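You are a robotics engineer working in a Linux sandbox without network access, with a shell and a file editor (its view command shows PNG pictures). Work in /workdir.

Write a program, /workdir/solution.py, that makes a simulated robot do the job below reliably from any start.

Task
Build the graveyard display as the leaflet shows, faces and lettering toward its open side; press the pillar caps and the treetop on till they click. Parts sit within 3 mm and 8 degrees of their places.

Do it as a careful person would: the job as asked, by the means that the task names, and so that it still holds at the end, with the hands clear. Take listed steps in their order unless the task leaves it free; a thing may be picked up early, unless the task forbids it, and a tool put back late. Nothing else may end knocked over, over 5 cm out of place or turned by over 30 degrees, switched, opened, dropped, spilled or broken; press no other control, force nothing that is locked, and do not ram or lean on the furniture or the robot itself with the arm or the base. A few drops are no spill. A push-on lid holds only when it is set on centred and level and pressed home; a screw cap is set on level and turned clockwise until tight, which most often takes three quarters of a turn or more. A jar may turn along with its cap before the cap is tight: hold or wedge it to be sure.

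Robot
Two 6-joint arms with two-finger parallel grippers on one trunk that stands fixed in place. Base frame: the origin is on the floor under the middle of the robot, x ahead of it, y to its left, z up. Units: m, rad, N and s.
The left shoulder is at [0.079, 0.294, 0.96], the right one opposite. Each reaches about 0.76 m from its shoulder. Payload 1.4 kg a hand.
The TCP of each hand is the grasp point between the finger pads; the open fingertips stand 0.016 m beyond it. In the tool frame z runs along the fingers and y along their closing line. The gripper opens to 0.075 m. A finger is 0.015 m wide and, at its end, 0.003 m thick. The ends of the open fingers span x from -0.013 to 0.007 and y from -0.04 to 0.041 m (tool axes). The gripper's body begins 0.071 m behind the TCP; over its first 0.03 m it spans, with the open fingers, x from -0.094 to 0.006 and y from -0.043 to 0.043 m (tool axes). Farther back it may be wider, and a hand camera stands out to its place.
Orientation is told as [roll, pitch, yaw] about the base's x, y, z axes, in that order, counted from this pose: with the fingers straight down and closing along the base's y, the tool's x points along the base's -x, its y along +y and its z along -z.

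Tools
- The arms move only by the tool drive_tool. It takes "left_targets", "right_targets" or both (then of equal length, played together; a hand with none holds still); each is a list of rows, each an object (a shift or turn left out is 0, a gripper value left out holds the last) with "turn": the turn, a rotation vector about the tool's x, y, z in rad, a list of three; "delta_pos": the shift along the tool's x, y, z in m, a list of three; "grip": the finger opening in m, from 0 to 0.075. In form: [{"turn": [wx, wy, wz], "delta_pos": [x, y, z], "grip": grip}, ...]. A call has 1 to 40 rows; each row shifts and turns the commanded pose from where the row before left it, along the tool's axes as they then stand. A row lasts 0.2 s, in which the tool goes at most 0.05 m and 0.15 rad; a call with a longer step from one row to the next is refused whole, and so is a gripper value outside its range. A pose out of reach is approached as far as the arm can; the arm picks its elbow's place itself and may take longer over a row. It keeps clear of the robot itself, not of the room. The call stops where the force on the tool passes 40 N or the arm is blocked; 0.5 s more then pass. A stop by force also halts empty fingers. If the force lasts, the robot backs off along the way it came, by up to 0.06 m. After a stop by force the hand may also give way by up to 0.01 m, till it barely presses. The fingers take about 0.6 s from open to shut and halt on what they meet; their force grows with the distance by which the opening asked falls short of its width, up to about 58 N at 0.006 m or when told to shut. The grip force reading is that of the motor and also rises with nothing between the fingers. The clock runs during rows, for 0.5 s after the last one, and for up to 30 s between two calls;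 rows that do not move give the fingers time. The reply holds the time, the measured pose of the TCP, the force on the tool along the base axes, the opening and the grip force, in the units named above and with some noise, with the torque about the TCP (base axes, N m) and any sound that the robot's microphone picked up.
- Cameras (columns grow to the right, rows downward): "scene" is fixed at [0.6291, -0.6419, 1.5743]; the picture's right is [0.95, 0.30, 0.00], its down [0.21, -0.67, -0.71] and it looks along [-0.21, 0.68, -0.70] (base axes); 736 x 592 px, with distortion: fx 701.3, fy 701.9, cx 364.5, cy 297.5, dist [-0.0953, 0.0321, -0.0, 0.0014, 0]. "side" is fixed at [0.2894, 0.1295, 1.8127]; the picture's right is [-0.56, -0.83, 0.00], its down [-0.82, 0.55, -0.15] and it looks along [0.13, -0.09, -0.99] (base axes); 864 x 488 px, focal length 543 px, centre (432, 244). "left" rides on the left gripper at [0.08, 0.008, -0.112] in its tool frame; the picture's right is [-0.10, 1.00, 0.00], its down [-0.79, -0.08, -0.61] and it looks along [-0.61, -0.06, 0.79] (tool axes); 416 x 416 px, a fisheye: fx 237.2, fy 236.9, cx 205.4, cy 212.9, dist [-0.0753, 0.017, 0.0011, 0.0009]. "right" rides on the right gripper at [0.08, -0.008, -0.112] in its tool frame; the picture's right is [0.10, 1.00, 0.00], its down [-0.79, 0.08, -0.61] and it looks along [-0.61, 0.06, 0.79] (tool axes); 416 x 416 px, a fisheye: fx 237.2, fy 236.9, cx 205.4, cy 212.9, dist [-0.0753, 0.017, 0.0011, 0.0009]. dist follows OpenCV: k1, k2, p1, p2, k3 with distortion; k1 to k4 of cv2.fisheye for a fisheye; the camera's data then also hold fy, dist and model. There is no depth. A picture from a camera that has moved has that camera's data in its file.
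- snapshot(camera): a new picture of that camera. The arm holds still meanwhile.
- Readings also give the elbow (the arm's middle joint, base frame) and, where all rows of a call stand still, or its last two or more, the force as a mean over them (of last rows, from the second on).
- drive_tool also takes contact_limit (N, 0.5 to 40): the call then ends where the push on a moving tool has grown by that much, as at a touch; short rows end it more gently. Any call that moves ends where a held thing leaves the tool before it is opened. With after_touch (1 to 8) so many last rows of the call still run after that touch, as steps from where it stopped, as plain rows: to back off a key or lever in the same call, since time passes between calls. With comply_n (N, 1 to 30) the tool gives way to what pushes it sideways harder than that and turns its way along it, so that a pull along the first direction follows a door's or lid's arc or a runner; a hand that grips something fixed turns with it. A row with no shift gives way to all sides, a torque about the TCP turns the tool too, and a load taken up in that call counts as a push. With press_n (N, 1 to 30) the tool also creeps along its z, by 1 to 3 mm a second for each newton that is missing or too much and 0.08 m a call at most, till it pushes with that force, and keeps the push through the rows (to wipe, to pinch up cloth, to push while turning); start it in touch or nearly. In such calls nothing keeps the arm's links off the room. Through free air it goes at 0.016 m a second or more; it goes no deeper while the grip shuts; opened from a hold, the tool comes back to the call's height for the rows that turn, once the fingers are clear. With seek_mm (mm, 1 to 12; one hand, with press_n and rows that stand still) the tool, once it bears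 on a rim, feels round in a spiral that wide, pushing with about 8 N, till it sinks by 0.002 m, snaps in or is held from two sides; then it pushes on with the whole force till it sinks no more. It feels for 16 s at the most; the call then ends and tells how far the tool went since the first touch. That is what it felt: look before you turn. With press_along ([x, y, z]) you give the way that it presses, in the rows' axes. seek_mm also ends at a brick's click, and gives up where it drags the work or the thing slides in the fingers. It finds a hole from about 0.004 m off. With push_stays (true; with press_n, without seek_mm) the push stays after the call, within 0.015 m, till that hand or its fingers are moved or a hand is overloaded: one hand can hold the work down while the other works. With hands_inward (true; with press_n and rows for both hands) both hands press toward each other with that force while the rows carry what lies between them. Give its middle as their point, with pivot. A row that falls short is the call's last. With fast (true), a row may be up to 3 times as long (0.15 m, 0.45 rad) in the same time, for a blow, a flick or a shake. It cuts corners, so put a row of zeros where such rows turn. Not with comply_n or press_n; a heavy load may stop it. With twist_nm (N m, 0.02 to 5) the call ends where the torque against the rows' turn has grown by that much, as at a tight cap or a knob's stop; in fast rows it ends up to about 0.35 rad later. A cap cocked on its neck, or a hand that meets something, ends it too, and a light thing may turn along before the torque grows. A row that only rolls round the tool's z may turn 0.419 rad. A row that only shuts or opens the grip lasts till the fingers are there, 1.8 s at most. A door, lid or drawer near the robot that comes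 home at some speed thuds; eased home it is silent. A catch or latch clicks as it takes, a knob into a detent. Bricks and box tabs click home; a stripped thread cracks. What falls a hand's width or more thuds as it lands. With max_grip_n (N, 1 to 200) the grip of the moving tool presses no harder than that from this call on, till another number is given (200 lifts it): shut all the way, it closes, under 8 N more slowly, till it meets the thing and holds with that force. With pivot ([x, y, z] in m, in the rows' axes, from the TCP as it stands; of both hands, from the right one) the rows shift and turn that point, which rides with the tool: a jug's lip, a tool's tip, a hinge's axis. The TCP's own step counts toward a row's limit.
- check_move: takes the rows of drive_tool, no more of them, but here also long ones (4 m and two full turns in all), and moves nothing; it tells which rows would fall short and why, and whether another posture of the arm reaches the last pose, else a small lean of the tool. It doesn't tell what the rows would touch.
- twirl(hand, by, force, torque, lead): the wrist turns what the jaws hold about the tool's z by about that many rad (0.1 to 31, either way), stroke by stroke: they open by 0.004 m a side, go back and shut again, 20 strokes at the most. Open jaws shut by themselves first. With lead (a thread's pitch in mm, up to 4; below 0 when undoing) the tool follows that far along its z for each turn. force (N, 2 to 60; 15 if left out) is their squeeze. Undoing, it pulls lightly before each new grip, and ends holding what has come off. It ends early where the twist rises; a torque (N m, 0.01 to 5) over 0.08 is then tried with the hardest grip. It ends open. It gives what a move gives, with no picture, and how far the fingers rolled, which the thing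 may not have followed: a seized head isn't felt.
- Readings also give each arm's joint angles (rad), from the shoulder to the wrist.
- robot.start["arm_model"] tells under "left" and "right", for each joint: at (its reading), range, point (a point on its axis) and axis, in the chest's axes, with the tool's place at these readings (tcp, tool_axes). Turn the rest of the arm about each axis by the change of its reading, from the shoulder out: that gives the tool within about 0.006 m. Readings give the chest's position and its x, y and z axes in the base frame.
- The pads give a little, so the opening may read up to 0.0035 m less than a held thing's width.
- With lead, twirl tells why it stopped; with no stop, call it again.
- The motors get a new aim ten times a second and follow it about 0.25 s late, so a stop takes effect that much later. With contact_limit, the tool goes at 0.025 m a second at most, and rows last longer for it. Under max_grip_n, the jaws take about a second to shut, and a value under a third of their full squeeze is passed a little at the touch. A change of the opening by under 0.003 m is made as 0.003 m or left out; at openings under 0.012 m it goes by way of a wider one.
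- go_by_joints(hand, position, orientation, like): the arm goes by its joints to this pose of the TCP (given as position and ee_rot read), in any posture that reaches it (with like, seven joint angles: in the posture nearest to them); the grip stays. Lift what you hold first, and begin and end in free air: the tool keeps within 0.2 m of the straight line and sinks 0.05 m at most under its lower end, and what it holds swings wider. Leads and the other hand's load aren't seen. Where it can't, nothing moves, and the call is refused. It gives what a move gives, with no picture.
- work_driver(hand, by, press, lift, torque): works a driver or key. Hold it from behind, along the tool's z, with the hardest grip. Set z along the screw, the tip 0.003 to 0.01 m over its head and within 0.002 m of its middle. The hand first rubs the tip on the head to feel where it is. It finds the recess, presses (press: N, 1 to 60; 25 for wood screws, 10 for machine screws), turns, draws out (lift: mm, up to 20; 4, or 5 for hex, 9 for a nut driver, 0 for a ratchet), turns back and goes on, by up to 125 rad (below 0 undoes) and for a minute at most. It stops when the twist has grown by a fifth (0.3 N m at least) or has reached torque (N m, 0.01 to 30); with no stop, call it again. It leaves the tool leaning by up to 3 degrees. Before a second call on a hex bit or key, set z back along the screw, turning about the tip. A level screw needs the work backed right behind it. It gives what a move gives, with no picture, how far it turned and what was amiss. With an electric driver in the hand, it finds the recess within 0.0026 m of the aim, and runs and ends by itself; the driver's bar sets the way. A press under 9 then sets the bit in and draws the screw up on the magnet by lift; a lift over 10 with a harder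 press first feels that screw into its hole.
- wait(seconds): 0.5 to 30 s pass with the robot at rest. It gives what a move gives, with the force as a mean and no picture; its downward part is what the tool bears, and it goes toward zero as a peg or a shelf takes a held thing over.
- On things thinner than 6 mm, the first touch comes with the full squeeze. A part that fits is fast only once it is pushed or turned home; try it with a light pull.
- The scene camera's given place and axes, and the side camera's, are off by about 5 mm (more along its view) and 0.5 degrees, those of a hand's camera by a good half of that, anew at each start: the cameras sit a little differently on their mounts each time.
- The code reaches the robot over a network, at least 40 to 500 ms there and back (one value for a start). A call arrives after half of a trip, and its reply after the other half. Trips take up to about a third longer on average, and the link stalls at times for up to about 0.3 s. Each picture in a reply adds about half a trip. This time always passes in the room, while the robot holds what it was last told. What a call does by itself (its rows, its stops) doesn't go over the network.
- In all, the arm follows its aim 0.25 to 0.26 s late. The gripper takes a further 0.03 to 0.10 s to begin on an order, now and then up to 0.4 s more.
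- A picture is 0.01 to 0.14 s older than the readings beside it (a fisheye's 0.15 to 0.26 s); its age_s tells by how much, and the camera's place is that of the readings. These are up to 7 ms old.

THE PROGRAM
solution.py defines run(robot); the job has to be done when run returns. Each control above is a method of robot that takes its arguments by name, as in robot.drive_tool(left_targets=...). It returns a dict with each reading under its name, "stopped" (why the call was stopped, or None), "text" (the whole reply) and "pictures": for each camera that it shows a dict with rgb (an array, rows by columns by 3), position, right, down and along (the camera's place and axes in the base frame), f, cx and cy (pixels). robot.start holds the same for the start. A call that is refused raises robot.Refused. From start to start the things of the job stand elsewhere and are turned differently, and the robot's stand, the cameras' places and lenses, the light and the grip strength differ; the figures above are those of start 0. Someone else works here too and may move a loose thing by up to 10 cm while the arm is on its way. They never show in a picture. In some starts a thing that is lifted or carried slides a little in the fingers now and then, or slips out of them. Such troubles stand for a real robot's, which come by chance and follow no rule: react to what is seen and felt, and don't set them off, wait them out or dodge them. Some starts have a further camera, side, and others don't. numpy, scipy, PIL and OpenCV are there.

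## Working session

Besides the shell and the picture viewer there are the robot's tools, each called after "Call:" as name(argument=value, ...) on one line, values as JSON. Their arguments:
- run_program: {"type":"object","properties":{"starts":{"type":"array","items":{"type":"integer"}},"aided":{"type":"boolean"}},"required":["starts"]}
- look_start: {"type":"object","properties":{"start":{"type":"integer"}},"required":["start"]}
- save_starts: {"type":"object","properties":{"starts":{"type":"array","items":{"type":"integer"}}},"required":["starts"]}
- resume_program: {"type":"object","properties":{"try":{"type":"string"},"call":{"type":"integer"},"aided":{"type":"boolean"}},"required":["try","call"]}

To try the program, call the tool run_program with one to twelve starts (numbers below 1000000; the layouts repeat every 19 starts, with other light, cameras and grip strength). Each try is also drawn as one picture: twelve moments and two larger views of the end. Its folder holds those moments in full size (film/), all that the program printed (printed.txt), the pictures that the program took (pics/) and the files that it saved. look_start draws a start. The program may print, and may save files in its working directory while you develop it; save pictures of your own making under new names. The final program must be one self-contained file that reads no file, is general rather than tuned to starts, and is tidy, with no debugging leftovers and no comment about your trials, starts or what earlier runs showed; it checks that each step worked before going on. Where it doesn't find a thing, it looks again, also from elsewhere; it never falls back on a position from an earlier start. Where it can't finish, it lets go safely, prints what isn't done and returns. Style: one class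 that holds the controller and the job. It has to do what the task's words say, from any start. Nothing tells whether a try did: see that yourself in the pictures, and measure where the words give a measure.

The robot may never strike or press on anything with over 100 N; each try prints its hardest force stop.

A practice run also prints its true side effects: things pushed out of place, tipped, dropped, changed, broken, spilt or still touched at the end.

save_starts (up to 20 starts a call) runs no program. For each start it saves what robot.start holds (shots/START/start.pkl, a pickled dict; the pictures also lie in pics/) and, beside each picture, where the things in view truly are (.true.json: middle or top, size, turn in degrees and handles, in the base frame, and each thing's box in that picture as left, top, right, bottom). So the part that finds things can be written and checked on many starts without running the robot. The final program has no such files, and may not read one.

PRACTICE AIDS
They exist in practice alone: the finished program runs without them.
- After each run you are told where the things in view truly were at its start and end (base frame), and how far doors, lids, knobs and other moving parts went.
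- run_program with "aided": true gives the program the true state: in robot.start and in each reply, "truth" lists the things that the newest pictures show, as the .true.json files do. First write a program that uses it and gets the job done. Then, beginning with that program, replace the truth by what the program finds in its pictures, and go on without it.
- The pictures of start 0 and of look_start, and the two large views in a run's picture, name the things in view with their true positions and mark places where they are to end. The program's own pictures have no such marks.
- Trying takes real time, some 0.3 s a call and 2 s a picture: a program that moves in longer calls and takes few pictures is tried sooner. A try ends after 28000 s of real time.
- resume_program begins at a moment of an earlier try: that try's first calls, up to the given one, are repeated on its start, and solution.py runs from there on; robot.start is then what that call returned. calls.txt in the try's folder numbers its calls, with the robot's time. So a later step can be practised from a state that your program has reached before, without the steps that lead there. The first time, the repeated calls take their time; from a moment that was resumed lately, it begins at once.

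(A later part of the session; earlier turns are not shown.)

```bash
cd /workdir && cat src/a_geometry.py src/b_things.py src/d_arms.py
```

```text
from collections import Counter
from itertools import islice, product
from types import SimpleNamespace as Record

import cv2
import numpy as np
from scipy.linalg import block_diag
from scipy.ndimage import maximum_filter
from scipy.sparse.csgraph import shortest_path
from scipy.spatial import ConvexHull
from scipy.spatial.transform import Rotation

cv2.setNumThreads(1)
MM = 0.001
DEG = np.pi / 180
UNITS = np.array([MM, MM, MM, DEG, DEG, DEG])
UP = np.array([0.0, 0.0, 1.0])


# ---------------------------------------------------------------- rigid motions

def turn(vector):
    return cv2.Rodrigues(np.asarray(vector, float))[0]


def turn_vector(matrix):
    return Rotation.from_matrix(matrix).as_rotvec()


def rot_x(a):
    c, s = np.cos(a), np.sin(a)
    return np.array([[1, 0, 0], [0, c, -s], [0, s, c]])


def rot_y(a):
    c, s = np.cos(a), np.sin(a)
    return np.array([[c, 0, s], [0, 1, 0], [-s, 0, c]])


def rot_z(a):
    c, s = np.cos(a), np.sin(a)
    return np.array([[c, -s, 0], [s, c, 0], [0, 0, 1]])


def pose(position=(0, 0, 0), rotation=None):
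    out = np.eye(4)
    out[:3, 3] = position
    if rotation is not None:
        out[:3, :3] = rotation
    return out


def inverse(a):
    return pose(-a[:3, :3].T @ a[:3, 3], a[:3, :3].T)


def apply(a, points):
    return np.asarray(points) @ a[:3, :3].T + a[:3, 3]


def nudged(a, step):
    """The pose shifted by step[:3] and turned about its own origin by step[3:], in outer axes."""
    return pose(a[:3, 3] + step[:3], turn(step[3:]) @ a[:3, :3])


def difference(a, b):
    """The step that nudges b into a."""
    return np.r_[a[:3, 3] - b[:3, 3], turn_vector(a[:3, :3] @ b[:3, :3].T)]


def shifted(a, shift):
    return pose(a[:3, 3] + shift, a[:3, :3])


def turned_about(a, point, vector):
    rotation = turn(vector)
    return pose(point + rotation @ (a[:3, 3] - point), rotation @ a[:3, :3])


def least_turn(start, end):
    """The rotation vector that takes one direction to another."""
    axis = np.cross(start, end)
    return np.arctan2(norm(axis), np.dot(start, end)) * (axis / norm(axis) if norm(axis) > 1e-9 else np.array([1.0, 0, 0]))


def skew(v):
    return np.array([[0, -v[2], v[1]], [v[2], 0, -v[0]], [-v[1], v[0], 0]])


def norm(v):
    return float(np.linalg.norm(v))


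def wrap(angle, period=2 * np.pi):
    return (angle + period / 2) % period - period / 2


def yaw_of(a):
    return np.arctan2(a[1, 0] - a[0, 1], a[0, 0] + a[1, 1])


def lean_of(a):
    return np.arccos(np.clip(a[2, 2], -1, 1))


PEGS = np.array([(-38, -2), (-36, -42), (6, -46), (42, -6)])


def plinth_shape():
    pockets = [block(i * 68, j * 68, 18.8, 18.8, 4, 18) for i in (-1, 1) for j in (-1, 1)]
    pockets += [block(4, 38, 31, 10.8, 4, 18), block(42, 38, 13, 8.8, 4, 18), block(4, 4, 25.2, 33.2, 4, 18),
                lathe([(8.5, 4), (8.5, 18)], -36, 36)]
    return model([solid(block(0, 0, 168, 168, 0, 16), "grass", [solid(pocket, "bare") for pocket in pockets]),
                  solid(block(0, -74, 84.3, 13.3, 15, 16.3), "label"), solid(block(0, -74, 77, 5.5, 15, 16.35), "text")]
                 + [solid(lathe([(2.7, 15), (2.7, 25.2), (2, 27)], x, y, 12), "peg") for x, y in PEGS])


def pillar_shape():
    grooves = [solid(block(s * 10.1, 0, 10, 5.2, 11.8, 70), "groove") for s in (-1, 1)]
    grooves += [solid(block(0, s * 10.1, 5.2, 10, 11.8, 70), "groove") for s in (-1, 1)]
    return model([solid(block(0, 0, 18, 18, 0, 10.6), "stone"),
                  solid(block(0, 0, 17.7, 17.7, 9.6, 57.2), "stone", grooves),
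                  solid(lathe([(4.3, 56), (4.3, 61.3), (1.9, 64.3)], sides=10), "stone")])


def cap_shape():
    return model([solid(lathe([(11.5, 0), (11.7, 5), (11.3, 7.4), (3, 8.8)], sides=16), "stone",
                        [solid(lathe([(4.2, -3), (4.2, 7)], sides=10), "groove")]),
                  solid(egg((0, 0, 16), (6.65, 6.65, 6.5)), "stone")])


def headstone_shape():
    outline = [(15 * np.cos(a), 39.7 + 14.9 * np.sin(a)) for a in np.linspace(0, np.pi, 9)] + [(15, 0), (-15, 0)]
    return model([solid([(x, y, z) for x, z in outline for y in (-5, 5)], "stone"),
                  solid(block(0, -5, 21, 0.2, 37.3, 44.4), "writing")])


def cross_shape():
    return model([solid(block(0, 0, 12, 8, 0, 57.5), "stone"), solid(block(0, 0, 28, 8, 37, 46), "stone")])


def trunk_shape():
    return model([solid(lathe([(7.6, 0), (7.6, 13.6), (6, 61.4)], sides=14), "bark"),
                  solid(lathe([(2.8, 60), (2.8, 68.3), (0.8, 71)], sides=10), "bark")])


def treetop_shape():
    boughs = [[(-3.7, 1.2, 13.5), (-9.6, 7.8, 28.4), (-9.8, 10.3, 33.9), (-16.3, 12, 47.2)],
              [(5.9, 4.1, 16.9), (11.4, 6.1, 26.4), (15.5, 6.4, 35.1), (20.3, 10.3, 42.7)],
              [(0.6, -3.9, 15.7), (1.4, -9.7, 23.1), (-1.4, -12.9, 33.5), (0.5, -19.4, 41.5)]]
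    twigs = [[(-10.5, 5.4, 25.8), (-17.3, 2.4, 28.9), (-21.9, 1, 35.7)], [(-10, 9, 32.6), (-4.8, 10.2, 38.4), (0.7, 12, 47.8)],
             [(14.8, 5, 31.9), (11.5, 0, 39.9), (11.4, -3.3, 47.8)], [(-1.5, -11.9, 35), (-3.7, -8.6, 39), (-7.1, -5, 48.4)],
             [(0.1, -9.5, 24.7), (8.7, -15.7, 28.7), (12.5, -19, 35.3)]]
    solids = [solid(lathe([(8.2, 0), (8.5, 3.5), (8.4, 12.3), (3.6, 20.6)], sides=14), "bark",
                    [solid(lathe([(3.8, -3), (3.8, 10)], sides=10), "soil")])]
    for lines, radii in ((boughs, (3.2, 2.7, 1.95, 0.95)), (twigs, (1.6, 1.2, 0.55))):
        solids += [solid(limb(line[i], line[i + 1], radii[i], radii[i + 1], 6), "bark")
                   for line in lines for i in range(len(line) - 1)]
    return model(solids)


def mound_shape():
    moss = np.array(lathe([(1, 20.5), (1, 24), (0.71, 26.5)], sides=12)) * (12, 16.1, 1)
    return model([solid(block(0, 0, 23.8, 32, 0, 21.5), "soil"), solid(moss, "moss")])


def pumpkin_shape(paint, radii, height, top):
    profile = zip(radii, np.array([0, 0.13, 0.36, 0.6, 0.85, 1]) * height)
    return model([solid(lathe(profile, sides=14), paint),
                  solid(lathe([(2.6, height - 2), (1.6, top)], sides=6), "stalk")])


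def ghost_shape():
    sheet = solid(lathe([(11.8, 0), (9.7, 27), (8.8, 33), (6.5, 37), (3.5, 39)], sides=16), "white")
    eyes = [solid(egg((s * 3.85, -8.3, 28.9), (1.7, 1.2, 2.2), 6), "ink") for s in (-1, 1)]
    return model([sheet, solid(egg((0, -9.5, 21.9), (1.8, 1.2, 2.5), 6), "ink")] + eyes)


def doll_shape():
    solids = [solid(lathe([(11, 0), (11.5, 3), (10.4, 11), (7.3, 20.5)], sides=14), "dress"),
              solid(egg((0, -0.2, 32.1), (10.5, 10.5, 10.5)), "white"),
              solid(egg((0, 0, 0), (13.3, 12.8, 9.1)) @ rot_x(-0.75).T + (0, 4.5, 35.9), "hair"),
              solid(lathe([(10.5, 21), (9.5, 24)], sides=10), "white"),
              solid(egg((0, -10.6, 32.9), (1.5, 1, 1.3), 6), "hair")]
    for s in (-1, 1):
        solids += [solid(limb((s * 9.6, -1.4, 17.7), (s * 10.5, -7.4, 9.4), 2.3, 2.3, 6), "white"),
                   solid(limb((s * 5.8, -6, 4.2), (s * 7.9, -16, 3.9), 3.1, 3.1, 6), "white"),
                   solid(egg((s * 8, -17, 4.6), (3.1, 2.6, 4.6), 6), "ink"),
                   solid(egg((s * 3.9, -9, 35.3), (1.3, 1, 1.3), 6), "ink")]
    return model(solids)


def fence_shape():
    solids = [solid(block(s * 59.7, 0, 5.6, 3.6, 0, 44), "iron") for s in (-1, 1)]
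    solids += [solid(block(0, 0, 123, 4, low, high), "iron") for low, high in ((4, 8), (30, 33.3))]
    for x in np.arange(-5, 6) * 9.83:
        solids += [solid(block(x, 0, 1.9, 1.9, 4, 39.2), "iron"),
                   solid(block(x, 0, 3.9, 1.9, 39, 39.2) + [(x, 0, 44)], "iron")]
    return model(solids)


def rack_shape():
    slots = [solid(block(0, k * 38.2, 128, 5.6, 4, 30), "bare") for k in (-1, 0, 1)]
    return model([solid(block(0, 0, 142.6, 107.4, 0, 14.6), "wood", slots)])


def stand_shape():
    slots = [block(-51.9, 0, 31.4, 11, 4, 30), block(7.5, 0, 14, 9, 4, 30), lathe([(8.7, 4), (8.7, 30)], 61.8, 0, 14)]
    return model([solid(block(0, 0, 156, 40, 0, 13), "wood", [solid(slot, "bare") for slot in slots])])


def leaflet_shape(x=0.0, y=0.0):
    """A leaning card on its easel, from the middle of its foot."""
    card = [(x + i * 210, y + j + 99 * k, 280 * k) for i in (-1, 1) for j in (0, 3) for k in (0, 1)]
    return model([solid(card, "paper"), solid(block(x, y + 68, 420, 130, 0, 3) + card[1::2], "other")])


def bench_shape():
    """The table, the wall and the other kit, from the middle of the fence rack."""
    return model([solid(block(500, -2, 1250, 500, -30, 0), "table"), solid(block(500, 455, 2400, 400, -100, 900), "other"),
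                  solid(block(533.5, -102.5, 47, 195, 0, 14), "wood"), solid(block(533, -125, 22, 130, 14, 32), "other"),
                  solid(lathe([(4, 14), (4, 95)], 533, -18, 6), "wood"), solid(egg((533, -18, 106), (19, 19, 23), 8), "other"),
                  solid(block(840, -95, 520, 270, 0, 35), "other"), solid(block(840, -40, 400, 110, 0, 90), "other")]
                 + leaflet_shape(740, 110).solids)


def hand_shape(side, gap):
    """The two fingers and their slides, in the tool's frame."""
    def section(z, outer, far, inner):
        return [(x, y, z) for x in (6.3, far) for y in (inner, outer)]

    def slab(x0, x1, y0, y1, z0, z1):
        return [(x, y, z) for x in (x0, x1) for y in (y0, y1) for z in (z0, z1)]

    def finger(points, s):
        return solid([(x, side * s * (gap / MM / 2 + y), z) for x, y, z in points], "hand")

    solids = []
    knuckle = section(-4.3, 5.3, -20.9, 0.6)
    for s, upper in ((1, section(-51.3, 24, -59.5, 3.2) + section(-70.7, 24.5, -75.5, 4.2)),
                     (-1, section(-55.1, 25.8, -62.6, 3.4) + section(-62.7, 25.3, -68.9, 3.8))):
        solids += [finger(section(15.5, 2.75, -4.8, 0.4) + section(9.3, 4.5, -10.9, 0.5) + knuckle, s),
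                   finger(knuckle + upper, s)]
    return model(solids + [finger(slab(7, -12, -34.6, 5, -64.5, -70.7), 1), finger(slab(7, -12, -34.6, -6, -70.7, -78), 1),
                           finger(slab(-80, 0, 4, 24.5, -70.7, -66.7), 1)])


PALM = model([solid(block(-40, 0, 96, 92, -99, -73), "hand"), solid(lathe([(33, -95), (33, -170)], -44, 0, 12), "hand")])


BEAM = model([solid(block(60, 0, 270, 900, 815, 900), "hand"), solid(lathe([(45, 900), (45, 1900)], 10, 0, 8), "hand")])
BENCH = bench_shape()
FURNITURE = model(bench_shape().solids[1:])
OPEN_TABLE = model([solid(block(700, 0, 1000, 2000, 710, 740), "table")])
TABLE = 0.74
ROUND = 24
X, Y, Z = np.eye(3)


def make_kind(name, shape, turns, pinches=(), rests=(), rights=0, bulk=None, rough=0.2, vivid=1.0, face=(), tips=()):
    """turns: in how many yaws it looks the same. pinches: middle, yaw of the closing line (None for any) and width.

    rests: what points up when it lies on the table. rights: from what lean, in degrees, it falls upright.
    rough: by how many mm the model is off. vivid: how well its paints stand out from the table.
    face: marks that tell its front, as dark spots, plain spots beside them, their normal and their contrast.
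    tips: pinches at its very top, for the pads' lower edges when the arm is stretched out level."""
    rests = [np.array(up) / norm(up) for up in (Z, *rests)]
    return Record(name=name, shape=shape, turns=turns, pinches=pinches, rights=rights, bulk=bulk or shape, grasps=None,
                  rough=rough * MM, vivid=vivid, face=face, tips=tips, rests=rests, usual=rests[name == "treetop"],
                  points=skin(bulk or shape, 0.006),
                  dots=dotted(shape, 240 if shape.radius < 0.06 else 900))


def upright_pinches(heights, yaw, width):
    return [((0, 0, z), yaw, width) for z in heights]


KINDS = {kind.name: kind for kind in [
    make_kind("plinth", plinth_shape(), 1, [((*(a + b) / 2, 24), np.arctan2(*(b - a)[::-1]) / DEG, norm(b - a) + 5.4)
                                            for a, b in zip(PEGS, PEGS[1:])], rough=0.08),
    make_kind("rack", rack_shape(), 2), make_kind("stand", stand_shape(), 1), make_kind("leaflet", leaflet_shape(), 1),
    make_kind("yellow pumpkin", pumpkin_shape("yellow", (7.5, 9.8, 11.3, 11.2, 9.2, 5), 18.3, 23.6), ROUND,
              upright_pinches([8], None, 23), [X, (1, 0, -1)], 20, rough=0.4),
    make_kind("orange pumpkin", pumpkin_shape("orange", (8, 12.3, 14.7, 14.6, 12, 5), 23.5, 28.8), ROUND,
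              upright_pinches([11], None, 30), [X, (1, 0, -1)], 20, rough=0.4),
    make_kind("mound", mound_shape(), 2, upright_pinches([10, 19.5], 0, 24) + upright_pinches([10, 19.5], 90, 32),
              [X, Y, -Z], 20, rough=0.3),
    make_kind("cross", cross_shape(), 2, upright_pinches([26, 41, 51], 90, 8) + upright_pinches([26, 53], 0, 12)
              + [((0, y, 41.5), 0, 28) for y in (0, -3, 3)], [Y], tips=[((0, 0, 53.5), 0, 12), ((0, 0, 53.5), 90, 8)]),
    make_kind("headstone", headstone_shape(), 1, upright_pinches([28, 42], 90, 10) + upright_pinches([22], 0, 30)
              + [((0, y, 34), 0, 30) for y in (0, -3, 3)],
              [X, -X, Y, -Y], face=[([(x, -5, z) for x in np.arange(-9, 10, 1.5) for z in (38.5, 41, 43.5)],
                                     [(x, -5, z) for x in np.arange(-8, 9, 2) for z in (21, 24, 47.5)], -Y, 0.16)]),
    make_kind("doll", doll_shape(), 1, upright_pinches([15.5], None, 22), [X, -X, -Y, (0, 1, 0.2)],
              bulk=model([solid(lathe([(11.5, 0), (11.5, 20), (10, 38), (5, 45)], sides=16), "dress"),
                          solid(block(0, -10, 21, 16, 0, 7), "white")]), rough=0.5, vivid=0.5),
    make_kind("ghost", ghost_shape(), 1, upright_pinches([12, 20], None, 22), [X, -X, Y, -Y], rough=0.4,
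              face=[([(x, y, z)], [(0.9 * x, 0.9 * y, z + 4.5), (x, y, z - 4.5), (x - 3.8, y + 1, z), (x + 3.8, y + 1, z)],
                     np.array([x, y, 2]) / norm([x, y, 2]), 0.6)
                    for x, y, z in ((-3.85, -8.9, 28.9), (3.85, -8.9, 28.9), (0, -10.3, 21.9))]),
    make_kind("trunk", trunk_shape(), ROUND, upright_pinches([26, 40, 54], None, 14), [X],
              tips=[((0, 0, 57.5), None, 12.3), ((0, 0, 64.5), None, 5.6)]),
    make_kind("pillar", pillar_shape(), 4, upright_pinches([24, 37, 49], 0, 18), [X],
              tips=[((0, 0, 53.5), 0, 18), ((0, 0, 53.5), 45, 25)]),
    make_kind("fence", fence_shape(), 2, [((x, 0, 39), 90, 4) for x in (0, -30, 30)], [Y],
              bulk=model([solid(block(0, 0, 125, 4, 0, 44), "iron")]), rough=0.12),
    make_kind("cap", cap_shape(), ROUND, upright_pinches([7], None, 23.4), [X, (0.9, 0, -0.42)], 30),
    make_kind("treetop", treetop_shape(), 1, upright_pinches([6], None, 17),
              [(-0.06, -0.99, 0.1), (0.89, 0.44, 0.1), (-0.8, 0.6, 0.1)], rough=0.4)]}


def make_seat(name, kind, x, y, z, depth, yaw=0, on=(), base="plinth"):
    """A place for a part on a base: how deep the part goes in, and the seats whose parts carry it."""
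    return Record(name=name, kind=KINDS[kind], place=pose(np.array([x, y, z]) * MM, rot_z(yaw * DEG)),
                  depth=depth * MM, on=on, base=base, clicks=kind in ("cap", "treetop"))


CORNERS = {"back left": (-68, 68), "back right": (68, 68), "front left": (-68, -68), "front right": (68, -68)}
SEATS = [make_seat(kind, kind, x, y, z, 12 if z == 4 else 11) for kind, x, y, z in (
    ("yellow pumpkin", -36, -42, 16), ("orange pumpkin", 42, -6, 16), ("mound", 4, 4, 4), ("cross", 42, 38, 4),
    ("headstone", 4, 38, 4), ("doll", 6, -46, 16), ("ghost", -38, -2, 16), ("trunk", -36, 36, 4))]
SEATS += [make_seat(corner + " pillar", "pillar", x, y, 4, 12) for corner, (x, y) in CORNERS.items()]
SEATS += [make_seat("back fence", "fence", 0, 68, 16, 45.5, 0, ("back left pillar", "back right pillar")),
          make_seat("left fence", "fence", -68, 0, 16, 45.5, 90, ("front left pillar", "back left pillar")),
          make_seat("right fence", "fence", 68, 0, 16, 45.5, 90, ("front right pillar", "back right pillar"))]
SEATS += [make_seat(corner + " cap", "cap", x, y, 61.5, 7.2, 0, (corner + " pillar",)) for corner, (x, y) in CORNERS.items()]
SEATS += [make_seat("treetop", "treetop", -36, 36, 65.4, 9.6, 0, ("trunk",))]

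SLOTS = [make_seat(f"slot {k + 2}", "fence", 0, k * 38.2, 4, 10.6, base="rack") for k in (-1, 0, 1)]
SLOTS += [make_seat(kind + " slot", kind, x, 0, 4, 9, base="stand") for kind, x in (("headstone", -51.9), ("cross", 7.5), ("trunk", 61.8))]

SEAT_DOUBT = np.array([1, 1, 1.5, 2.5, 2.5, 4])
RACK_PLAY = np.array([1.5, 0.5, 0, 2, 0, 0.2])
STAND_ON_BENCH = pose((0.3885, 0.003, 0))
LANDMARKS = dotted(model([solid(block(215, -85, 680, 330, -1, 0), "table"), BENCH.solids[2]] + KINDS["rack"].shape.solids
                         + moved(KINDS["stand"].shape.solids, STAND_ON_BENCH)), 2400)
LEAFLET_FOOT = dotted(model([solid([(i * 210, j + 35 * k, 99 * k) for i in (-1, 1) for j in (0, 1) for k in (0, 1)], "paper")]), 1500)
# ---------------------------------------------------------------- the arms

JOINT_LOW = np.array([-2.583, -1.536, 0.035, -1.536, 0.035, -2.059])
JOINT_HIGH = np.array([3.019, 2.059, 3.054, 1.536, 3.107, 2.059])
JOINT_READINGS = [0, 1, 3, 4, 5, 6]
JOINT_LAG = np.array([4.3, 18.0, 9.0, 10.5, 8.8, 7.6]) * 1e-3
JOINT_PLAY = np.array([2.7, 1.5, 1.5, 1.5, 1.5, 1.5]) * 1e-3
AIM_NOISE = np.diag(np.repeat([0.5 * MM, 0.0025], 3) ** 2)
UPPER_ARM, FOREARM, ELBOW_BEND = 0.264, np.hypot(0.245, 0.06), np.arctan2(0.06, 0.245)
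WRIST_TO_TOOL = np.array([0.044, 0, 0.1664])
LINKS = np.array([pose(offset) for offset in ((0, 0, 0), (0.02, 0, 0), (0, 0, UPPER_ARM), (-0.06, 0, 0.245),
                                              (0, 0, 0.074), (0, 0, 0), WRIST_TO_TOOL)])
JOINT_AXES = np.array([2, 1, 1, 1, 0, 2])
JOINT_STIFFNESS = np.array([80.0, 80.0, 75.0, 10.0, 10.0, 10.0])
LINK_MASSES = [(1, (0, 0, 0.13), 1.2), (2, (-0.05, 0, 0.12), 0.9), (3, (0, 0, 0.06), 0.4), (4, (0, 0, 0.03), 0.35),
               (5, (0.005, 0, 0.07), 0.7)]
CAMERA_MOUNTS = {1: pose((0.08, 0.008, -0.1116), turn((-0.4950, -0.5468, 1.6012))),
                 -1: pose((0.08, -0.008, -0.1116), turn((-0.5330, -0.4824, 1.4158)))}
DOWNWARD = np.diag([-1.0, 1.0, -1.0])

# What lies between a joint's reading and its true angle, in mrad, as mean and spread: wander with the
# posture, offset, sag per N m, play against the last motion, and play taken up by the wrist's weight.
FLAW_MEANS = np.r_[np.zeros(12), 0.74, 0, 5, 6, -2.7, -0.8, -0.1, -0.4, -1.2, -0.8, 2.2, 0.9, 0.7] * 1e-3
FLAW_SPREADS = np.r_[0.6, 0.6, 0.7, 1.5, 1.5, 1.5, 7, 9, 9, 40, 25, 40, 0.3, 0.7, 1.4, 6, 0.9, 0.5, 0.4, 0.6, 0.8, 0.8,
                     1, 0.7, 0.7] * 1e-3

# How far a joint trails its command, in mrad: friction at no load and per N m, and sag per N m of the three pitch joints.
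FRICTION = np.array([(4.3, 4.5, 3.5, 10.3, 8.3, 7.6), (0, 1.32, 1.1, 0.5, 4, 0)]) * 1e-3
LAG_MEANS = np.r_[np.ones(6), -0.3e-3, -0.55e-3, -2e-3]
LAG_SPREADS = np.r_[np.full(6, 0.13), 0.2e-3, 0.4e-3, 3e-3]


def arm_root(side):
    return pose((0.06, 0.3 * side, 0.96))


def arm_frames(side, q):
    """The frames of the six joints and of the tool, from the arm's root, for one or many sets of angles."""
    angles = (np.asarray(q) - [0, 0, 0, 0, np.pi / 2, 0]) * [-side, 1, 1, 1, -side, -side]
    frames = np.broadcast_to(LINKS, angles.shape[:-1] + LINKS.shape).copy()
    joints, i, j = np.arange(6), (JOINT_AXES + 1) % 3, (JOINT_AXES + 2) % 3
    frames[..., joints, i, i] = frames[..., joints, j, j] = np.cos(angles)
    frames[..., joints, j, i], frames[..., joints, i, j] = np.sin(angles), -np.sin(angles)
    for k in range(1, 7):
        frames[..., k, :, :] = frames[..., k - 1, :, :] @ frames[..., k, :, :]
    return frames


def joint_axes(side, frames):
    return np.array([-side * UP, frames[1, :3, 1], frames[2, :3, 1], frames[3, :3, 1], -side * frames[4, :3, 0],
                     -side * frames[5, :3, 2]])


def arm_jacobian(side, frames):
    axes = joint_axes(side, frames)
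    return np.vstack([np.cross(axes, frames[6, :3, 3] - frames[:6, :3, 3]).T, axes.T])


def solve_arm(side, tools):
    """Joint angles for tool poses given from the arm's root, and how much the stretched arm has to spare."""
    turns = tools[..., :3, :3]
    wrist = tools[..., :3, 3] - turns @ WRIST_TO_TOOL
    bearing = np.arctan2(wrist[..., 1], wrist[..., 0])
    c, s = np.cos(bearing)[..., None], np.sin(bearing)[..., None]
    ahead, across = c * turns[..., 0, :] + s * turns[..., 1, :], c * turns[..., 1, :] - s * turns[..., 0, :]
    swing = np.arcsin(np.clip(-across[..., 2], -1, 1))
    pitch = np.arctan2(ahead[..., 2], turns[..., 2, 2]) % (2 * np.pi)
    roll = np.arctan2(across[..., 0], across[..., 1])
    x = np.hypot(wrist[..., 0], wrist[..., 1]) - 0.02 - 0.074 * np.sin(pitch)
    y = wrist[..., 2] - 0.074 * np.cos(pitch)
    span = np.hypot(x, y)
    bend = np.arccos(np.clip((span ** 2 - UPPER_ARM ** 2 - FOREARM ** 2) / (2 * UPPER_ARM * FOREARM), -1, 1))
    shoulder = np.arctan2(x, y) - np.arctan2(FOREARM * np.sin(bend), UPPER_ARM + FOREARM * np.cos(bend))
    q = np.stack([-side * bearing, shoulder, bend + ELBOW_BEND, pitch - shoulder - bend - ELBOW_BEND,
                  np.pi / 2 - side * swing, -side * roll], -1)
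    return q, UPPER_ARM + FOREARM - span


def joint_loads(side, q):
    frames = arm_frames(side, q)
    moments = np.zeros((6, 3))
    for link, centre, mass in LINK_MASSES:
        moments[:link + 1] += 9.81 * mass * (apply(frames[link], centre) - frames[:link + 1, :3, 3])
    axes = joint_axes(side, frames)
    return moments[:, 0] * axes[:, 1] - moments[:, 1] * axes[:, 0]


def flaw_table(side, q, way):
    """The matrix that turns an arm's flaws into errors of its joint angles."""
    load = joint_loads(side, q)
    return np.hstack([np.eye(6), np.eye(6), np.diag(load)[:, 1:5], np.diag(way), np.diag(np.tanh(load / 0.03))[:, 3:]])


def lag_table(side, q, way):
    """The matrix that turns an arm's lags into the lead that each joint's command needs."""
    load = joint_loads(side, q)
    return np.hstack([np.diag(way * (FRICTION[0] + FRICTION[1] * np.abs(load))), np.diag(load)[:, 1:4]])


def hand_turn(bearing, tilt):
    """A hand that points down, then is tilted so that its fingers reach out toward the bearing."""
    return rot_z(bearing) @ rot_y(-tilt) @ DOWNWARD


def lever(offset):
    """The matrix that carries a nudge about one point over to a point this far from it."""
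    out = np.eye(6)
    out[:3, 3:] = -skew(offset)
    return out


def both(rotation):
    return np.kron(np.eye(2), rotation)
```

```bash
cd /workdir && cat src/h_handle.py
```

```text
    # ------------------------------------------------------------ handling

    def travel(self, arm, tool, gap=None, rest=0):
        """Bring the tool to a pose by a clear route, setting the fingers on the way."""
        goal = solve_arm(arm.side, inverse(arm.root.place) @ tool)[0]
        for strictness in (0.75, 0.6, 0.45, 0.3):
            postures = self.route(arm, goal, arm.gap if gap is None else gap, strictness)
            if postures is not None:
                break
        else:
            raise RuntimeError("no clear route")
        path, before = [], arm.angles
        for posture in postures[1:]:
            q = posture - arm.flaws[6:12]
            q = posture - flaw_table(arm.side, q, np.sign(q - before)) @ arm.flaws
            rows = int(np.max(np.abs(q - before) / [0.05, 0.06, 0.07, 0.1, 0.1, 0.1])) + 2
            path += [before + (q - before) * (0.5 - 0.5 * np.cos(np.pi * k / rows)) for k in range(1, rows + 1)]
            before = q
        arm.parked = False
        self.follow(arm, path, rest, **({} if gap is None else {"grip": gap}))
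        if norm(self.where(arm)[:3, 3] - tool[:3, 3]) > 0.025:
            raise RuntimeError("the arm did not get through")

    def park(self, arm):
        if not arm.parked:
            self.travel(arm, pose((0.28, 0.45 * arm.side, 0.98), hand_turn(0, 15 * DEG)))
            arm.parked = True

    def retreat(self, arm):
        """Draw the hand up out of whatever stands on the table."""
        if not arm.held and self.where(arm)[2, 3] < TABLE + 0.08:
            self.glide(arm, self.where(arm) @ pose(-Z * 0.025), 3)
        rise = TABLE + 0.11 + 0.03 * bool(arm.held) - self.where(arm)[2, 3]
        tools = np.array([shifted(self.where(arm), Z * share * rise) for share in (1, 0.75, 0.5, 0.25)])
        fitting = np.isfinite(self.strain(arm, tools)[1])
        if rise > 0.005 and fitting.any():
            self.glide(arm, tools[fitting.argmax()], 5)

    def check_room(self, arm, tool, gap, without):
        """Make sure that the arm can take this pose as things are known to stand now."""
        postures, strain = self.strain(arm, tool[None])
        if not np.isfinite(strain[0]) or self.room_for(arm, postures, gap, self.obstacles(without))[0] < -1.5 * MM:
            raise RuntimeError("there is no room for the hand")

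    def widest(self, thing, move):
        """The widest useful opening with which the fingers get to a thing."""
        postures = self.strain(move.arm, self.stance(thing) @ move.grasp @ np.array([pose(-Z * back) for back in (0, 0.015, 0.03)]))[0]
        obstacles = self.obstacles([thing])
        room = self.room_for(move.arm, postures, move.opening, obstacles).min()
        for extra in (10 * MM, 6 * MM, 3 * MM):
            if self.room_for(move.arm, postures, move.opening + extra, obstacles).min() > min(room - 0.2 * MM, (OPENING + extra) / 2):
                return min(move.opening + extra, WIDE)
        return move.opening

    def approach(self, arm, tool):
        """Bring the tool to a pose along its fingers, anew if it lands beside it. Tells whether it got there."""
        trim, back = np.zeros(3), -STAND_OFF * tool[:3, 2]
        for allowed in (2 * MM, 2.5 * MM, 3.2 * MM, 4.5 * MM):
            self.land(arm, shifted(tool, -trim), apply(tool, FINGERTIPS), back)
            error = (self.where(arm) - tool)[:3, 3]
            self.note("landed", difference(self.where(arm), tool), arm)
            if norm(error) < allowed:
                return True
            if norm(error) > 7 * MM:
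                break
            trim += 0.4 * error
        self.glide(arm, shifted(tool, back), 4)
        return False

    def reach(self, thing, move):
        """Bring the fingers to a thing, after a last look at it."""
        arm, gap = move.arm, move.opening and self.widest(thing, move)
        self.park(self.other(arm))
        self.travel(arm, self.stance(thing) @ move.grasp @ pose(-Z * STAND_OFF), gap or None, 3)
        if not gap:
            self.set_grip(arm, 0, max_grip_n=200)
            if arm.gap > 1.5 * MM:
                self.set_grip(arm, 30 * MM)
                raise RuntimeError("the fingers have shut on something")
        view = self.snapshot(arm)
        if thing is self.plinth or thing.parent is self.plinth:
            self.need_plinth(view)
        if thing is not self.plinth:
            self.loosen(thing, (0.5, 0.5, 0, 2 * (thing.parent is self.rack), 0, 1))
            self.find_again(view, thing, (6, 6, 2, 3, 3, 10))
        self.notice_gaps(view)
        tool = self.stance(thing) @ move.grasp
        self.check_room(arm, tool, gap, [thing, None if gap else self.seated.get("trunk")])
        if not self.approach(arm, tool):
            self.shake(thing)
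            raise RuntimeError(f"the fingers do not get to the {thing.kind.name}")

    def shake(self, thing):
        """Allow that the fingers have pushed a thing aside or askew."""
        self.loosen(thing, (3, 3, 0, 0, 0, 3) if thing is self.plinth else (3, 3, 0.5, 5, 5, 6))

    def pinch(self, thing, move):
        arm = move.arm
        self.reach(thing, move)
        if move.leaning and thing.kind.name == "fence":
            self.set_grip(arm, FENCE_SQUEEZE, max_grip_n=200)
        else:
            self.set_grip(arm, 0, max_grip_n=12 if move.leaning else 200)
        self.note("grip", arm, move)
        if not max(move.width - 4.5 * MM, 1.2 * MM) < arm.gap < move.width + (12 if move.leaning else 4) * MM:
            self.release(arm, move.opening)
            self.shake(thing)
            raise RuntimeError(f"the fingers did not get the {thing.kind.name}")

    def take(self, thing, move):
        """Pinch a thing as the move says and lift it. A slanting pinch stays light until the thing is out of its slot."""
        arm = move.arm
        self.pinch(thing, move)
        start, across = self.where(arm), (self.stance(thing) @ move.held)[:3, 1]
        self.unseat(thing)
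        self.attach(thing, arm)
        held = thing.place @ move.held
        middle = apply(held, move.spot)
        thing.place = shifted(turned_about(thing.place, middle, least_turn(held[:3, 1], Y)), -Y * middle[1])
        settled = thing.slot.start + np.array([1, 3, 5])
        self.covariance[settled] = self.covariance[:, settled] = 0
        arm.held, arm.pinch, thing.setbacks = thing, middle * [1, 0, 1], 0
        askew = 5 if move.leaning and thing.kind.name != "fence" else 0.7
        self.loosen(thing, (1.5, 0.25, 2.5, askew, 4, askew) if move.leaning else (0.3, 0.25, 0.3, 0.7, 1, 0.7), arm.pinch)
        if move.leaning:
            if thing.kind.name != "fence":
                self.glide(arm, shifted(start, Z * 16 * MM), 5, 1, free=False)
            self.draw_out(arm, start, across * (across @ start[:3, 2]) * (thing.kind.name == "fence"), move.width)
        self.glide(arm, shifted(start, Z * move.lift), 5, 3)
        self.track_held(self.snapshot(arm))

    def draw_out(self, arm, start, slant, width):
        """Pull ever harder on a thing that a slanting pinch may jam in its slot, until it is free. Then hold it fast.

        Part way out, the pull is eased and the hand lets the thing lean into line with the fingers, so that it does not spring."""
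        aim, force, level = start, 2.5, 0
        for _ in range(32):
            risen = (self.where(arm) - start)[2, 3]
            if risen > (13 if arm.gap < width + 0.5 * MM else 28) * MM or force > 12:
                break
            if risen > level + 4.5 * MM and arm.gap > width:
                aim, force, level = shifted(start, -0.035 * slant * (1 - 0.14 / max(norm(slant), 0.14))), 2, risen
            self.press(arm, self.readings_for(arm, shifted(aim, Z * risen)), force * (Z + 0.5 * slant * (force > 2)),
                       apply(self.where(arm), arm.pinch))
            self.note("pull", force, arm.gap * 1e3, arm.squeeze, difference(self.where(arm), start) / UNITS)
            force += 0.7
        self.send(arm, [arm.command] * 5, grip=0, max_grip_n=200)

    def release(self, arm, gap):
        """Let go and draw the hand back along its fingers."""
        if arm.held:
            self.attach(arm.held, None)
            arm.held = None
        if gap:
            self.set_grip(arm, gap)
        self.glide(arm, self.where(arm) @ pose(-Z * STAND_OFF), 4, 3)

    def track_held(self, view):
        """Find how the held thing lies in the fingers now."""
        arm, thing = view.arm, view.arm.held
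        self.loosen(thing, (0.15, 0.03, 0.15, 0.1, 0.3, 0.1), arm.pinch)
        if arm.gap < 1.2 * MM:
            self.drop(arm)
        if self.screened(view, thing):
            return
        if thing.kind.name == "fence":
            self.find_swing(view)
        for slack in ((1, 0.1, 3, 0.5, 4, 0.5), (4, 0.5, 5, 3, 20, 3)):
            if self.track(view, thing, slack, arm.pinch):
                return
        raise RuntimeError(f"the {thing.kind.name} is not held as it should be")

    def find_swing(self, view):
        """Find by how much a held panel has turned in the pinch. Seen edge-on, it shows too little for one fit to follow."""
        arm, thing, angles, known = view.arm, view.arm.held, np.arange(-40, 41, 4), self.covariance.copy()
        self.loosen(thing, (1.5, 0.1, 1.5, 0.3, 3, 0.3), arm.pinch)
        firmness, self.covariance = np.linalg.inv(self.foresee(arm.camera, thing)[1]), known
        starts = [inverse(arm.camera.place) @ turned_about(thing.place, arm.pinch, Y * angle * DEG) for angle in angles]
        bodies = [Record(shape=thing.shape, place=start, prior=(start, firmness), roughness=lambda place: model_spread(thing, place))
                  for start in starts]
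        box = pixel_box(view.lens, np.vstack([apply(start, thing.shape.frame) for start in starts]), 6)
        backdrop, usable = self.backdrop(view, box, [thing]), view.usable[box[1]:box[3], box[0]:box[2]]
        misfits = np.array([np.log1p(match(view, [body] + backdrop, box, [1, 1, 0.5, 0, 0]).misfit[usable] / 6).sum() for body in bodies])
        best = np.argmin(misfits + np.where(angles, 30 + np.abs(angles), 0))
        self.note("swing", angles[np.argmin(misfits)], angles[best], float(misfits[angles == 0][0] - misfits.min()))
        if angles[best]:
            thing.place, slide = arm.camera.place @ bodies[best].place, 0.5 + 0.06 * abs(angles[best])
            self.loosen(thing, (slide, 0.1, slide, 0.3, 2, 0.3), arm.pinch)

    def put_down(self, thing, move):
        """Set the held thing on the table."""
        arm = move.arm
        goal = move.tool @ inverse(move.held)
        self.travel(arm, shifted(goal, Z * 0.03) @ inverse(thing.place), rest=3)
        view = self.snapshot(arm)
        self.loosen(thing, (0.15, 0.03, 0.15, 0.1, 0.3, 0.1), arm.pinch)
        self.track(view, thing, (1, 0.1, 3, 0.5, 4, 0.5), arm.pinch)
        self.glide(arm, shifted(goal, -Z * 0.5 * MM) @ inverse(thing.place), 6, 1, free=False)
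        self.release(arm, move.width + OPENING)
        if lean_of(thing.place) < (thing.kind.rights + 8) * DEG:
            middle = apply(thing.place, thing.shape.middle)
            upright = turn(least_turn(thing.place[:3, 2], Z)) @ thing.place[:3, :3]
            self.reset(thing, None, resting(thing.shape, upright, *middle[:2]), (2, 2, 0.1, 0.1, 0.1, 3))
        else:
            self.loosen(thing, (1.5, 1.5, 1, 3, 3, 4))
        self.find_again(self.snapshot(arm), thing, (6, 6, 1, 5, 5, 10))

    def seat_pose(self, seat):
        """Where a seat truly is, given how the parts that carry it stand."""
        place = self.where(getattr(self, seat.base)) @ seat.place
        tops = [apply(self.where(self.seated[name]), (0, 0, 0.06)) for name in seat.on if name in self.seated]
        if tops and len(tops) == len(seat.on):
            place[:2, 3] = np.mean(tops, 0)[:2]
        if len(tops) == 2:
            place[:3, :3] = rot_z(np.arctan2(*(tops[1] - tops[0])[1::-1]))
        return place

    def need_plinth(self, view):
        """Track the plinth in a view and tell whether it shows there. If it has been moved, all plans are void."""
        before = self.where(self.plinth)
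        seen = self.watch_plinth(view)
        if self.plinth.lost or norm(self.where(self.plinth)[:3, 3] - before[:3, 3]) > 0.012:
            raise RuntimeError("the plinth is not where it was")
        return seen

    def sight_seat(self, arm, seat):
        """Look at the held thing and at what is to carry it."""
        view = self.snapshot(arm)
        self.track_held(view)
        seen = self.need_plinth(view) if seat.base == "plinth" else self.track(view, getattr(self, seat.base), np.zeros(6))
        for name in seat.on:
            self.loosen(self.seated[name], (0.1, 0.1, 0, 0.15, 0.15, 0.3))
            if self.track(view, self.seated[name], (0.3, 0.3, 0.3, 1, 1, 2)):
                seen = True
            else:
                self.doubtful |= self.in_plain_sight(view, self.seated[name])
        if not seen and seat.base == "plinth":
            self.doubtful = True
            raise RuntimeError(f"the {seat.name}'s place is not in sight")

    def likely_gap(self, thing, seat, misses):
        """The shift from the seat that is most likely to fit, given the tool poses that did not."""
        base = getattr(self, seat.base)
        slope = both(self.where(base)[:3, :3]) @ self.relate(base, thing)[1]
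        spread = (slope @ self.covariance @ slope.T)[:2, :2]
        grid = np.stack(np.meshgrid(*[np.arange(-24, 25) * 0.25 * MM] * 2), -1)
        belief = 0
        for share, wider in ((0.7, spread + np.eye(2) * (0.35 * MM) ** 2), (0.3, 6 * spread + np.eye(2) * (0.8 * MM) ** 2)):
            belief += share / np.sqrt(np.linalg.det(wider)) * np.exp(-0.5 * np.sum(grid @ np.linalg.inv(wider) * grid, -1))
        middle = self.seat_pose(seat)[:2, 3]
        for miss in misses:
            tried = (self.where(base) @ miss @ thing.place)[:2, 3] - middle
            belief *= 1 - 0.6 * np.exp(-0.5 * np.sum((grid - tried) ** 2, -1) / (0.55 * MM) ** 2)
        return np.r_[grid.reshape(-1, 2)[blurred(belief, 2.5).argmax()], 0]

    def insert(self, thing, seat, move):
        """Lower the held thing into its seat. Where it meets the rim, lift it and try again."""
        arm, base = move.arm, getattr(self, seat.base)
        spin = pose(rotation=self.seat_pose(seat)[:3, :3].T @ (move.tool @ inverse(move.held))[:3, :3])

        def tool(height, aside=np.zeros(3)):
            return shifted(self.seat_pose(seat) @ spin, aside + Z * height) @ inverse(thing.place)

        def offset():
            return self.where(thing)[:3, 3] - self.seat_pose(seat)[:3, 3]

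        def lower(height, rows, rest=1):
            self.glide(arm, shifted(aim, Z * (height - offset()[2] + (self.where(arm) - aim)[2, 3])), rows, rest, free=False)

        def sink():
            """Go down by stages for as long as the thing follows and does not just slide or turn in the fingers."""
            while True:
                before = offset()[2]
                lower(max(before - 13 * MM, -4 * MM), 4, 2)
                if not 2 * MM < offset()[2] < before - 9 * MM:
                    self.track_held(self.snapshot(arm))
                    if not 2 * MM < offset()[2] < before - 5 * MM or lean_of(self.where(thing)) > 5 * DEG:
                        break
            self.note("down", offset(), aside, seat, arm)
            return ((offset()[2] < max(5 * MM, 0.35 * rim) or seat.clicks) and norm(offset()[:2]) < 5 * MM
                    and lean_of(self.where(thing)) < 12 * DEG)

        rim = seat.depth
        self.travel(arm, tool(rim + HOVER), rest=3)
        self.sight_seat(arm, seat)
        self.check_room(arm, tool(0), move.width, [thing])
        trim, gain, misses = np.zeros(3), 0.8, []
        for attempt in range(18):
            looking = attempt % 6 == 0
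            height = rim + (7 if looking else 0.5) * MM
            aside = self.likely_gap(thing, seat, misses)
            aim = tool(height, aside - trim)
            self.land(arm, aim, self.seat_pose(seat)[:3, 3] + Z * height, Z * 12 * MM, 3 if looking else 1)
            error = (offset() - aside - Z * height) * [1, 1, looking]
            self.note("hover", offset(), aside, seat, arm)
            trim, gain = trim + gain * error, max(0.3, gain / (1 + gain))
            if looking:
                self.sight_seat(arm, seat)
            elif norm(error) < 1.8 * MM:
                misses.append(self.relate(base, arm)[0])
                lower(max(rim - 7 * MM, -2 * MM), 4)
                misses.append(self.relate(base, arm)[0])
                self.note("try", offset(), aside, seat, arm)
                if seat.kind.name == "cap":
                    thing.fast = offset()[2] < rim - 1.5 * MM and self.click(arm, thing.place[:3, 3], self.where(thing)[:3, 3])
                    if thing.fast:
                        return
                elif offset()[2] < rim - 3 * MM:
                    if sink():
                        return
                    lower(rim + 3 * MM, 3)
                    self.check_room(arm, tool(0), move.width, [thing])
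                elif len(misses) <= 2:
                    touching = self.relate(base, thing)[0]
                    touching[2, 3] += rim - 0.7 * MM - offset()[2]
                    self.fuse([sighting(base, thing, touching, np.diag([0, 0, (0.7 * MM) ** -2, 0, 0, 0]))])
        self.glide(arm, tool(rim + HOVER), 3)
        thing.setbacks, self.doubtful = thing.setbacks + 1, self.doubtful or bool(seat.on)
        raise RuntimeError(f"the {thing.kind.name} does not go in")

    def click(self, arm, tip, over, hardest=34):
        """Press down ever harder with a point of the tool, keeping it over a point, for as long as something resists.

        Tells whether something clicked."""
        start = shifted(self.where(arm), (over - apply(self.where(arm), tip)) * [1, 1, 0])
        point, trim, heard = apply(start, tip), np.zeros(3), self.clicks
        for force in range(6, hardest + 1, 4):
            drift = apply(self.where(arm), tip) - point
            if norm(drift) > (8 + 0.2 * force) * MM:
                break
            trim -= 0.6 * drift * [1, 1, 0]
            reply = self.press(arm, self.readings_for(arm, shifted(start, trim + drift * Z)), -Z * force, point)
            self.note("press", force, (apply(self.where(arm), tip) - point) / MM, arm.force, reply["stopped"], self.clicks - heard)
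            if self.clicks > heard or reply["stopped"]:
                break
        self.press(arm, arm.angles, np.zeros(3), point)
        return self.clicks > heard

    def place(self, thing, seat, move):
        """Put the held thing into a seat, let go and see how it stands."""
        arm, base = move.arm, getattr(self, seat.base)
        self.insert(thing, seat, move)
        self.release(arm, move.width + OPENING)
        loose = seat.clicks and not thing.fast
        place = inverse(self.where(base)) @ pose(self.seat_pose(seat)[:3, 3] + Z * 3 * MM * loose, rot_z(yaw_of(thing.place)))
        self.reset(thing, base, place, (0.7, 0.7, 2, 2, 2, 3) if loose else (0.3, 0.3, 0.3, 1, 1, 2))
        view = self.snapshot(arm)
        self.watch_plinth(view)
        expected, known = thing.place, self.covariance.copy()
        if not (self.track(view, thing, (3, 3, 5, 6, 6, 6)) and self.sits(thing, seat)):
            thing.place, self.covariance, self.doubtful = expected, known, True
        self.note("placed", thing, seat, not self.doubtful)
        if seat.base == "plinth":
            self.seated[seat.name] = thing

    def sits(self, thing, seat):
        """Whether a part is in its seat; one that is yet to be pressed on may still stand higher."""
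        place, goal = self.where(thing), self.seat_pose(seat)
        step = (place[:3, 3] - goal[:3, 3]) / MM
        spin = wrap(yaw_of(place) - yaw_of(goal), 2 * np.pi / thing.kind.turns)
        if seat.clicks:
            return thing.fast or norm(step[:2]) < 3 and step[2] < 7
        return (thing.faced and norm(step[:2]) < 2.8 and -4 < step[2] < 2.5 and lean_of(place) < 7 * DEG
                and (thing.kind.turns == ROUND or abs(spin) < (5 if thing.kind.name in ("doll", "ghost") else 10) * DEG))

    def carry(self, things, goals=None, seat=None):
        """Make the next move toward bringing one of the things to a goal pose, or out of the way."""
        self.busy = things[0]
        move = self.plan(things, goals, seat)
        if not move and self.busy.failures and self.busy.parent not in self.arms:
            move = self.make_room(things, goals, seat)
        if not move and self.busy.parent in self.arms:
            move = self.any_way_down(self.busy)
        if not move:
            raise RuntimeError(f"no way to move the {self.busy.kind.name}")
        thing = self.busy = move.thing
        self.note("plan", thing, seat.name if seat else "aside " + thing.kind.name, move)
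        self.park(self.other(move.arm))
        if not move.arm.held:
            self.take(thing, move)
            slip = difference(inverse(thing.place), move.held)
            if norm(slip[:3]) > 6 * MM or norm(slip[3:]) > 8 * DEG:
                return
        if move.seat:
            self.place(thing, move.seat, move)
        else:
            self.put_down(thing, move)

    def press_treetop(self, seat):
        """Press the treetop on with the shut fingers in its fork, holding the trunk upright."""
        tree = self.busy = self.seated[seat.name]
        options, obstacles = [], self.obstacles([tree, self.seated["trunk"]])
        for arm in self.arms:
            tools = self.where(tree) @ FORK_PRESSES
            postures, strain = self.strain(arm, np.array([tools, tools @ pose(-Z * STAND_OFF)]))
            costs = strain.max(0) + np.where(self.room_for(arm, postures[0], 0, obstacles) > 2 * MM, 0, np.inf)
            costs += 0.4 * (np.arange(len(tools)) > 1) + self.chance.exponential(0.3 * tree.failures, len(tools))
            options += [Record(arm=arm, grasp=grasp, opening=0, cost=cost) for grasp, cost in zip(FORK_PRESSES, costs)]
        move = min(options, key=lambda move: move.cost)
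        if not np.isfinite(move.cost):
            raise RuntimeError("the treetop is out of reach")
        self.note("fork", move.arm.name, move.cost)
        self.reach(tree, move)
        home = pose((self.where(self.plinth) @ seat.place)[:3, 3], rot_z(yaw_of(self.where(tree))))
        tree.fast |= self.click(move.arm, FINGERTIPS, apply(home, FORK), 10 if tree.fast else 34)
        self.release(move.arm, 0)
        self.reset(tree, self.plinth, inverse(self.where(self.plinth)) @ home, (1.5, 1.5, 0.5 if tree.fast else 2.5, 2, 2, 3))
        view = self.snapshot(move.arm)
        self.watch_plinth(view)
        if not self.track(view, tree, (6, 6, 2, 6, 6, 8)) and not tree.fast:
            self.lose(tree)
        self.note("placed", tree, seat, tree.fast)
        if not self.done(seat):
            self.doubtful = True
            raise RuntimeError("the treetop is not on yet")
```

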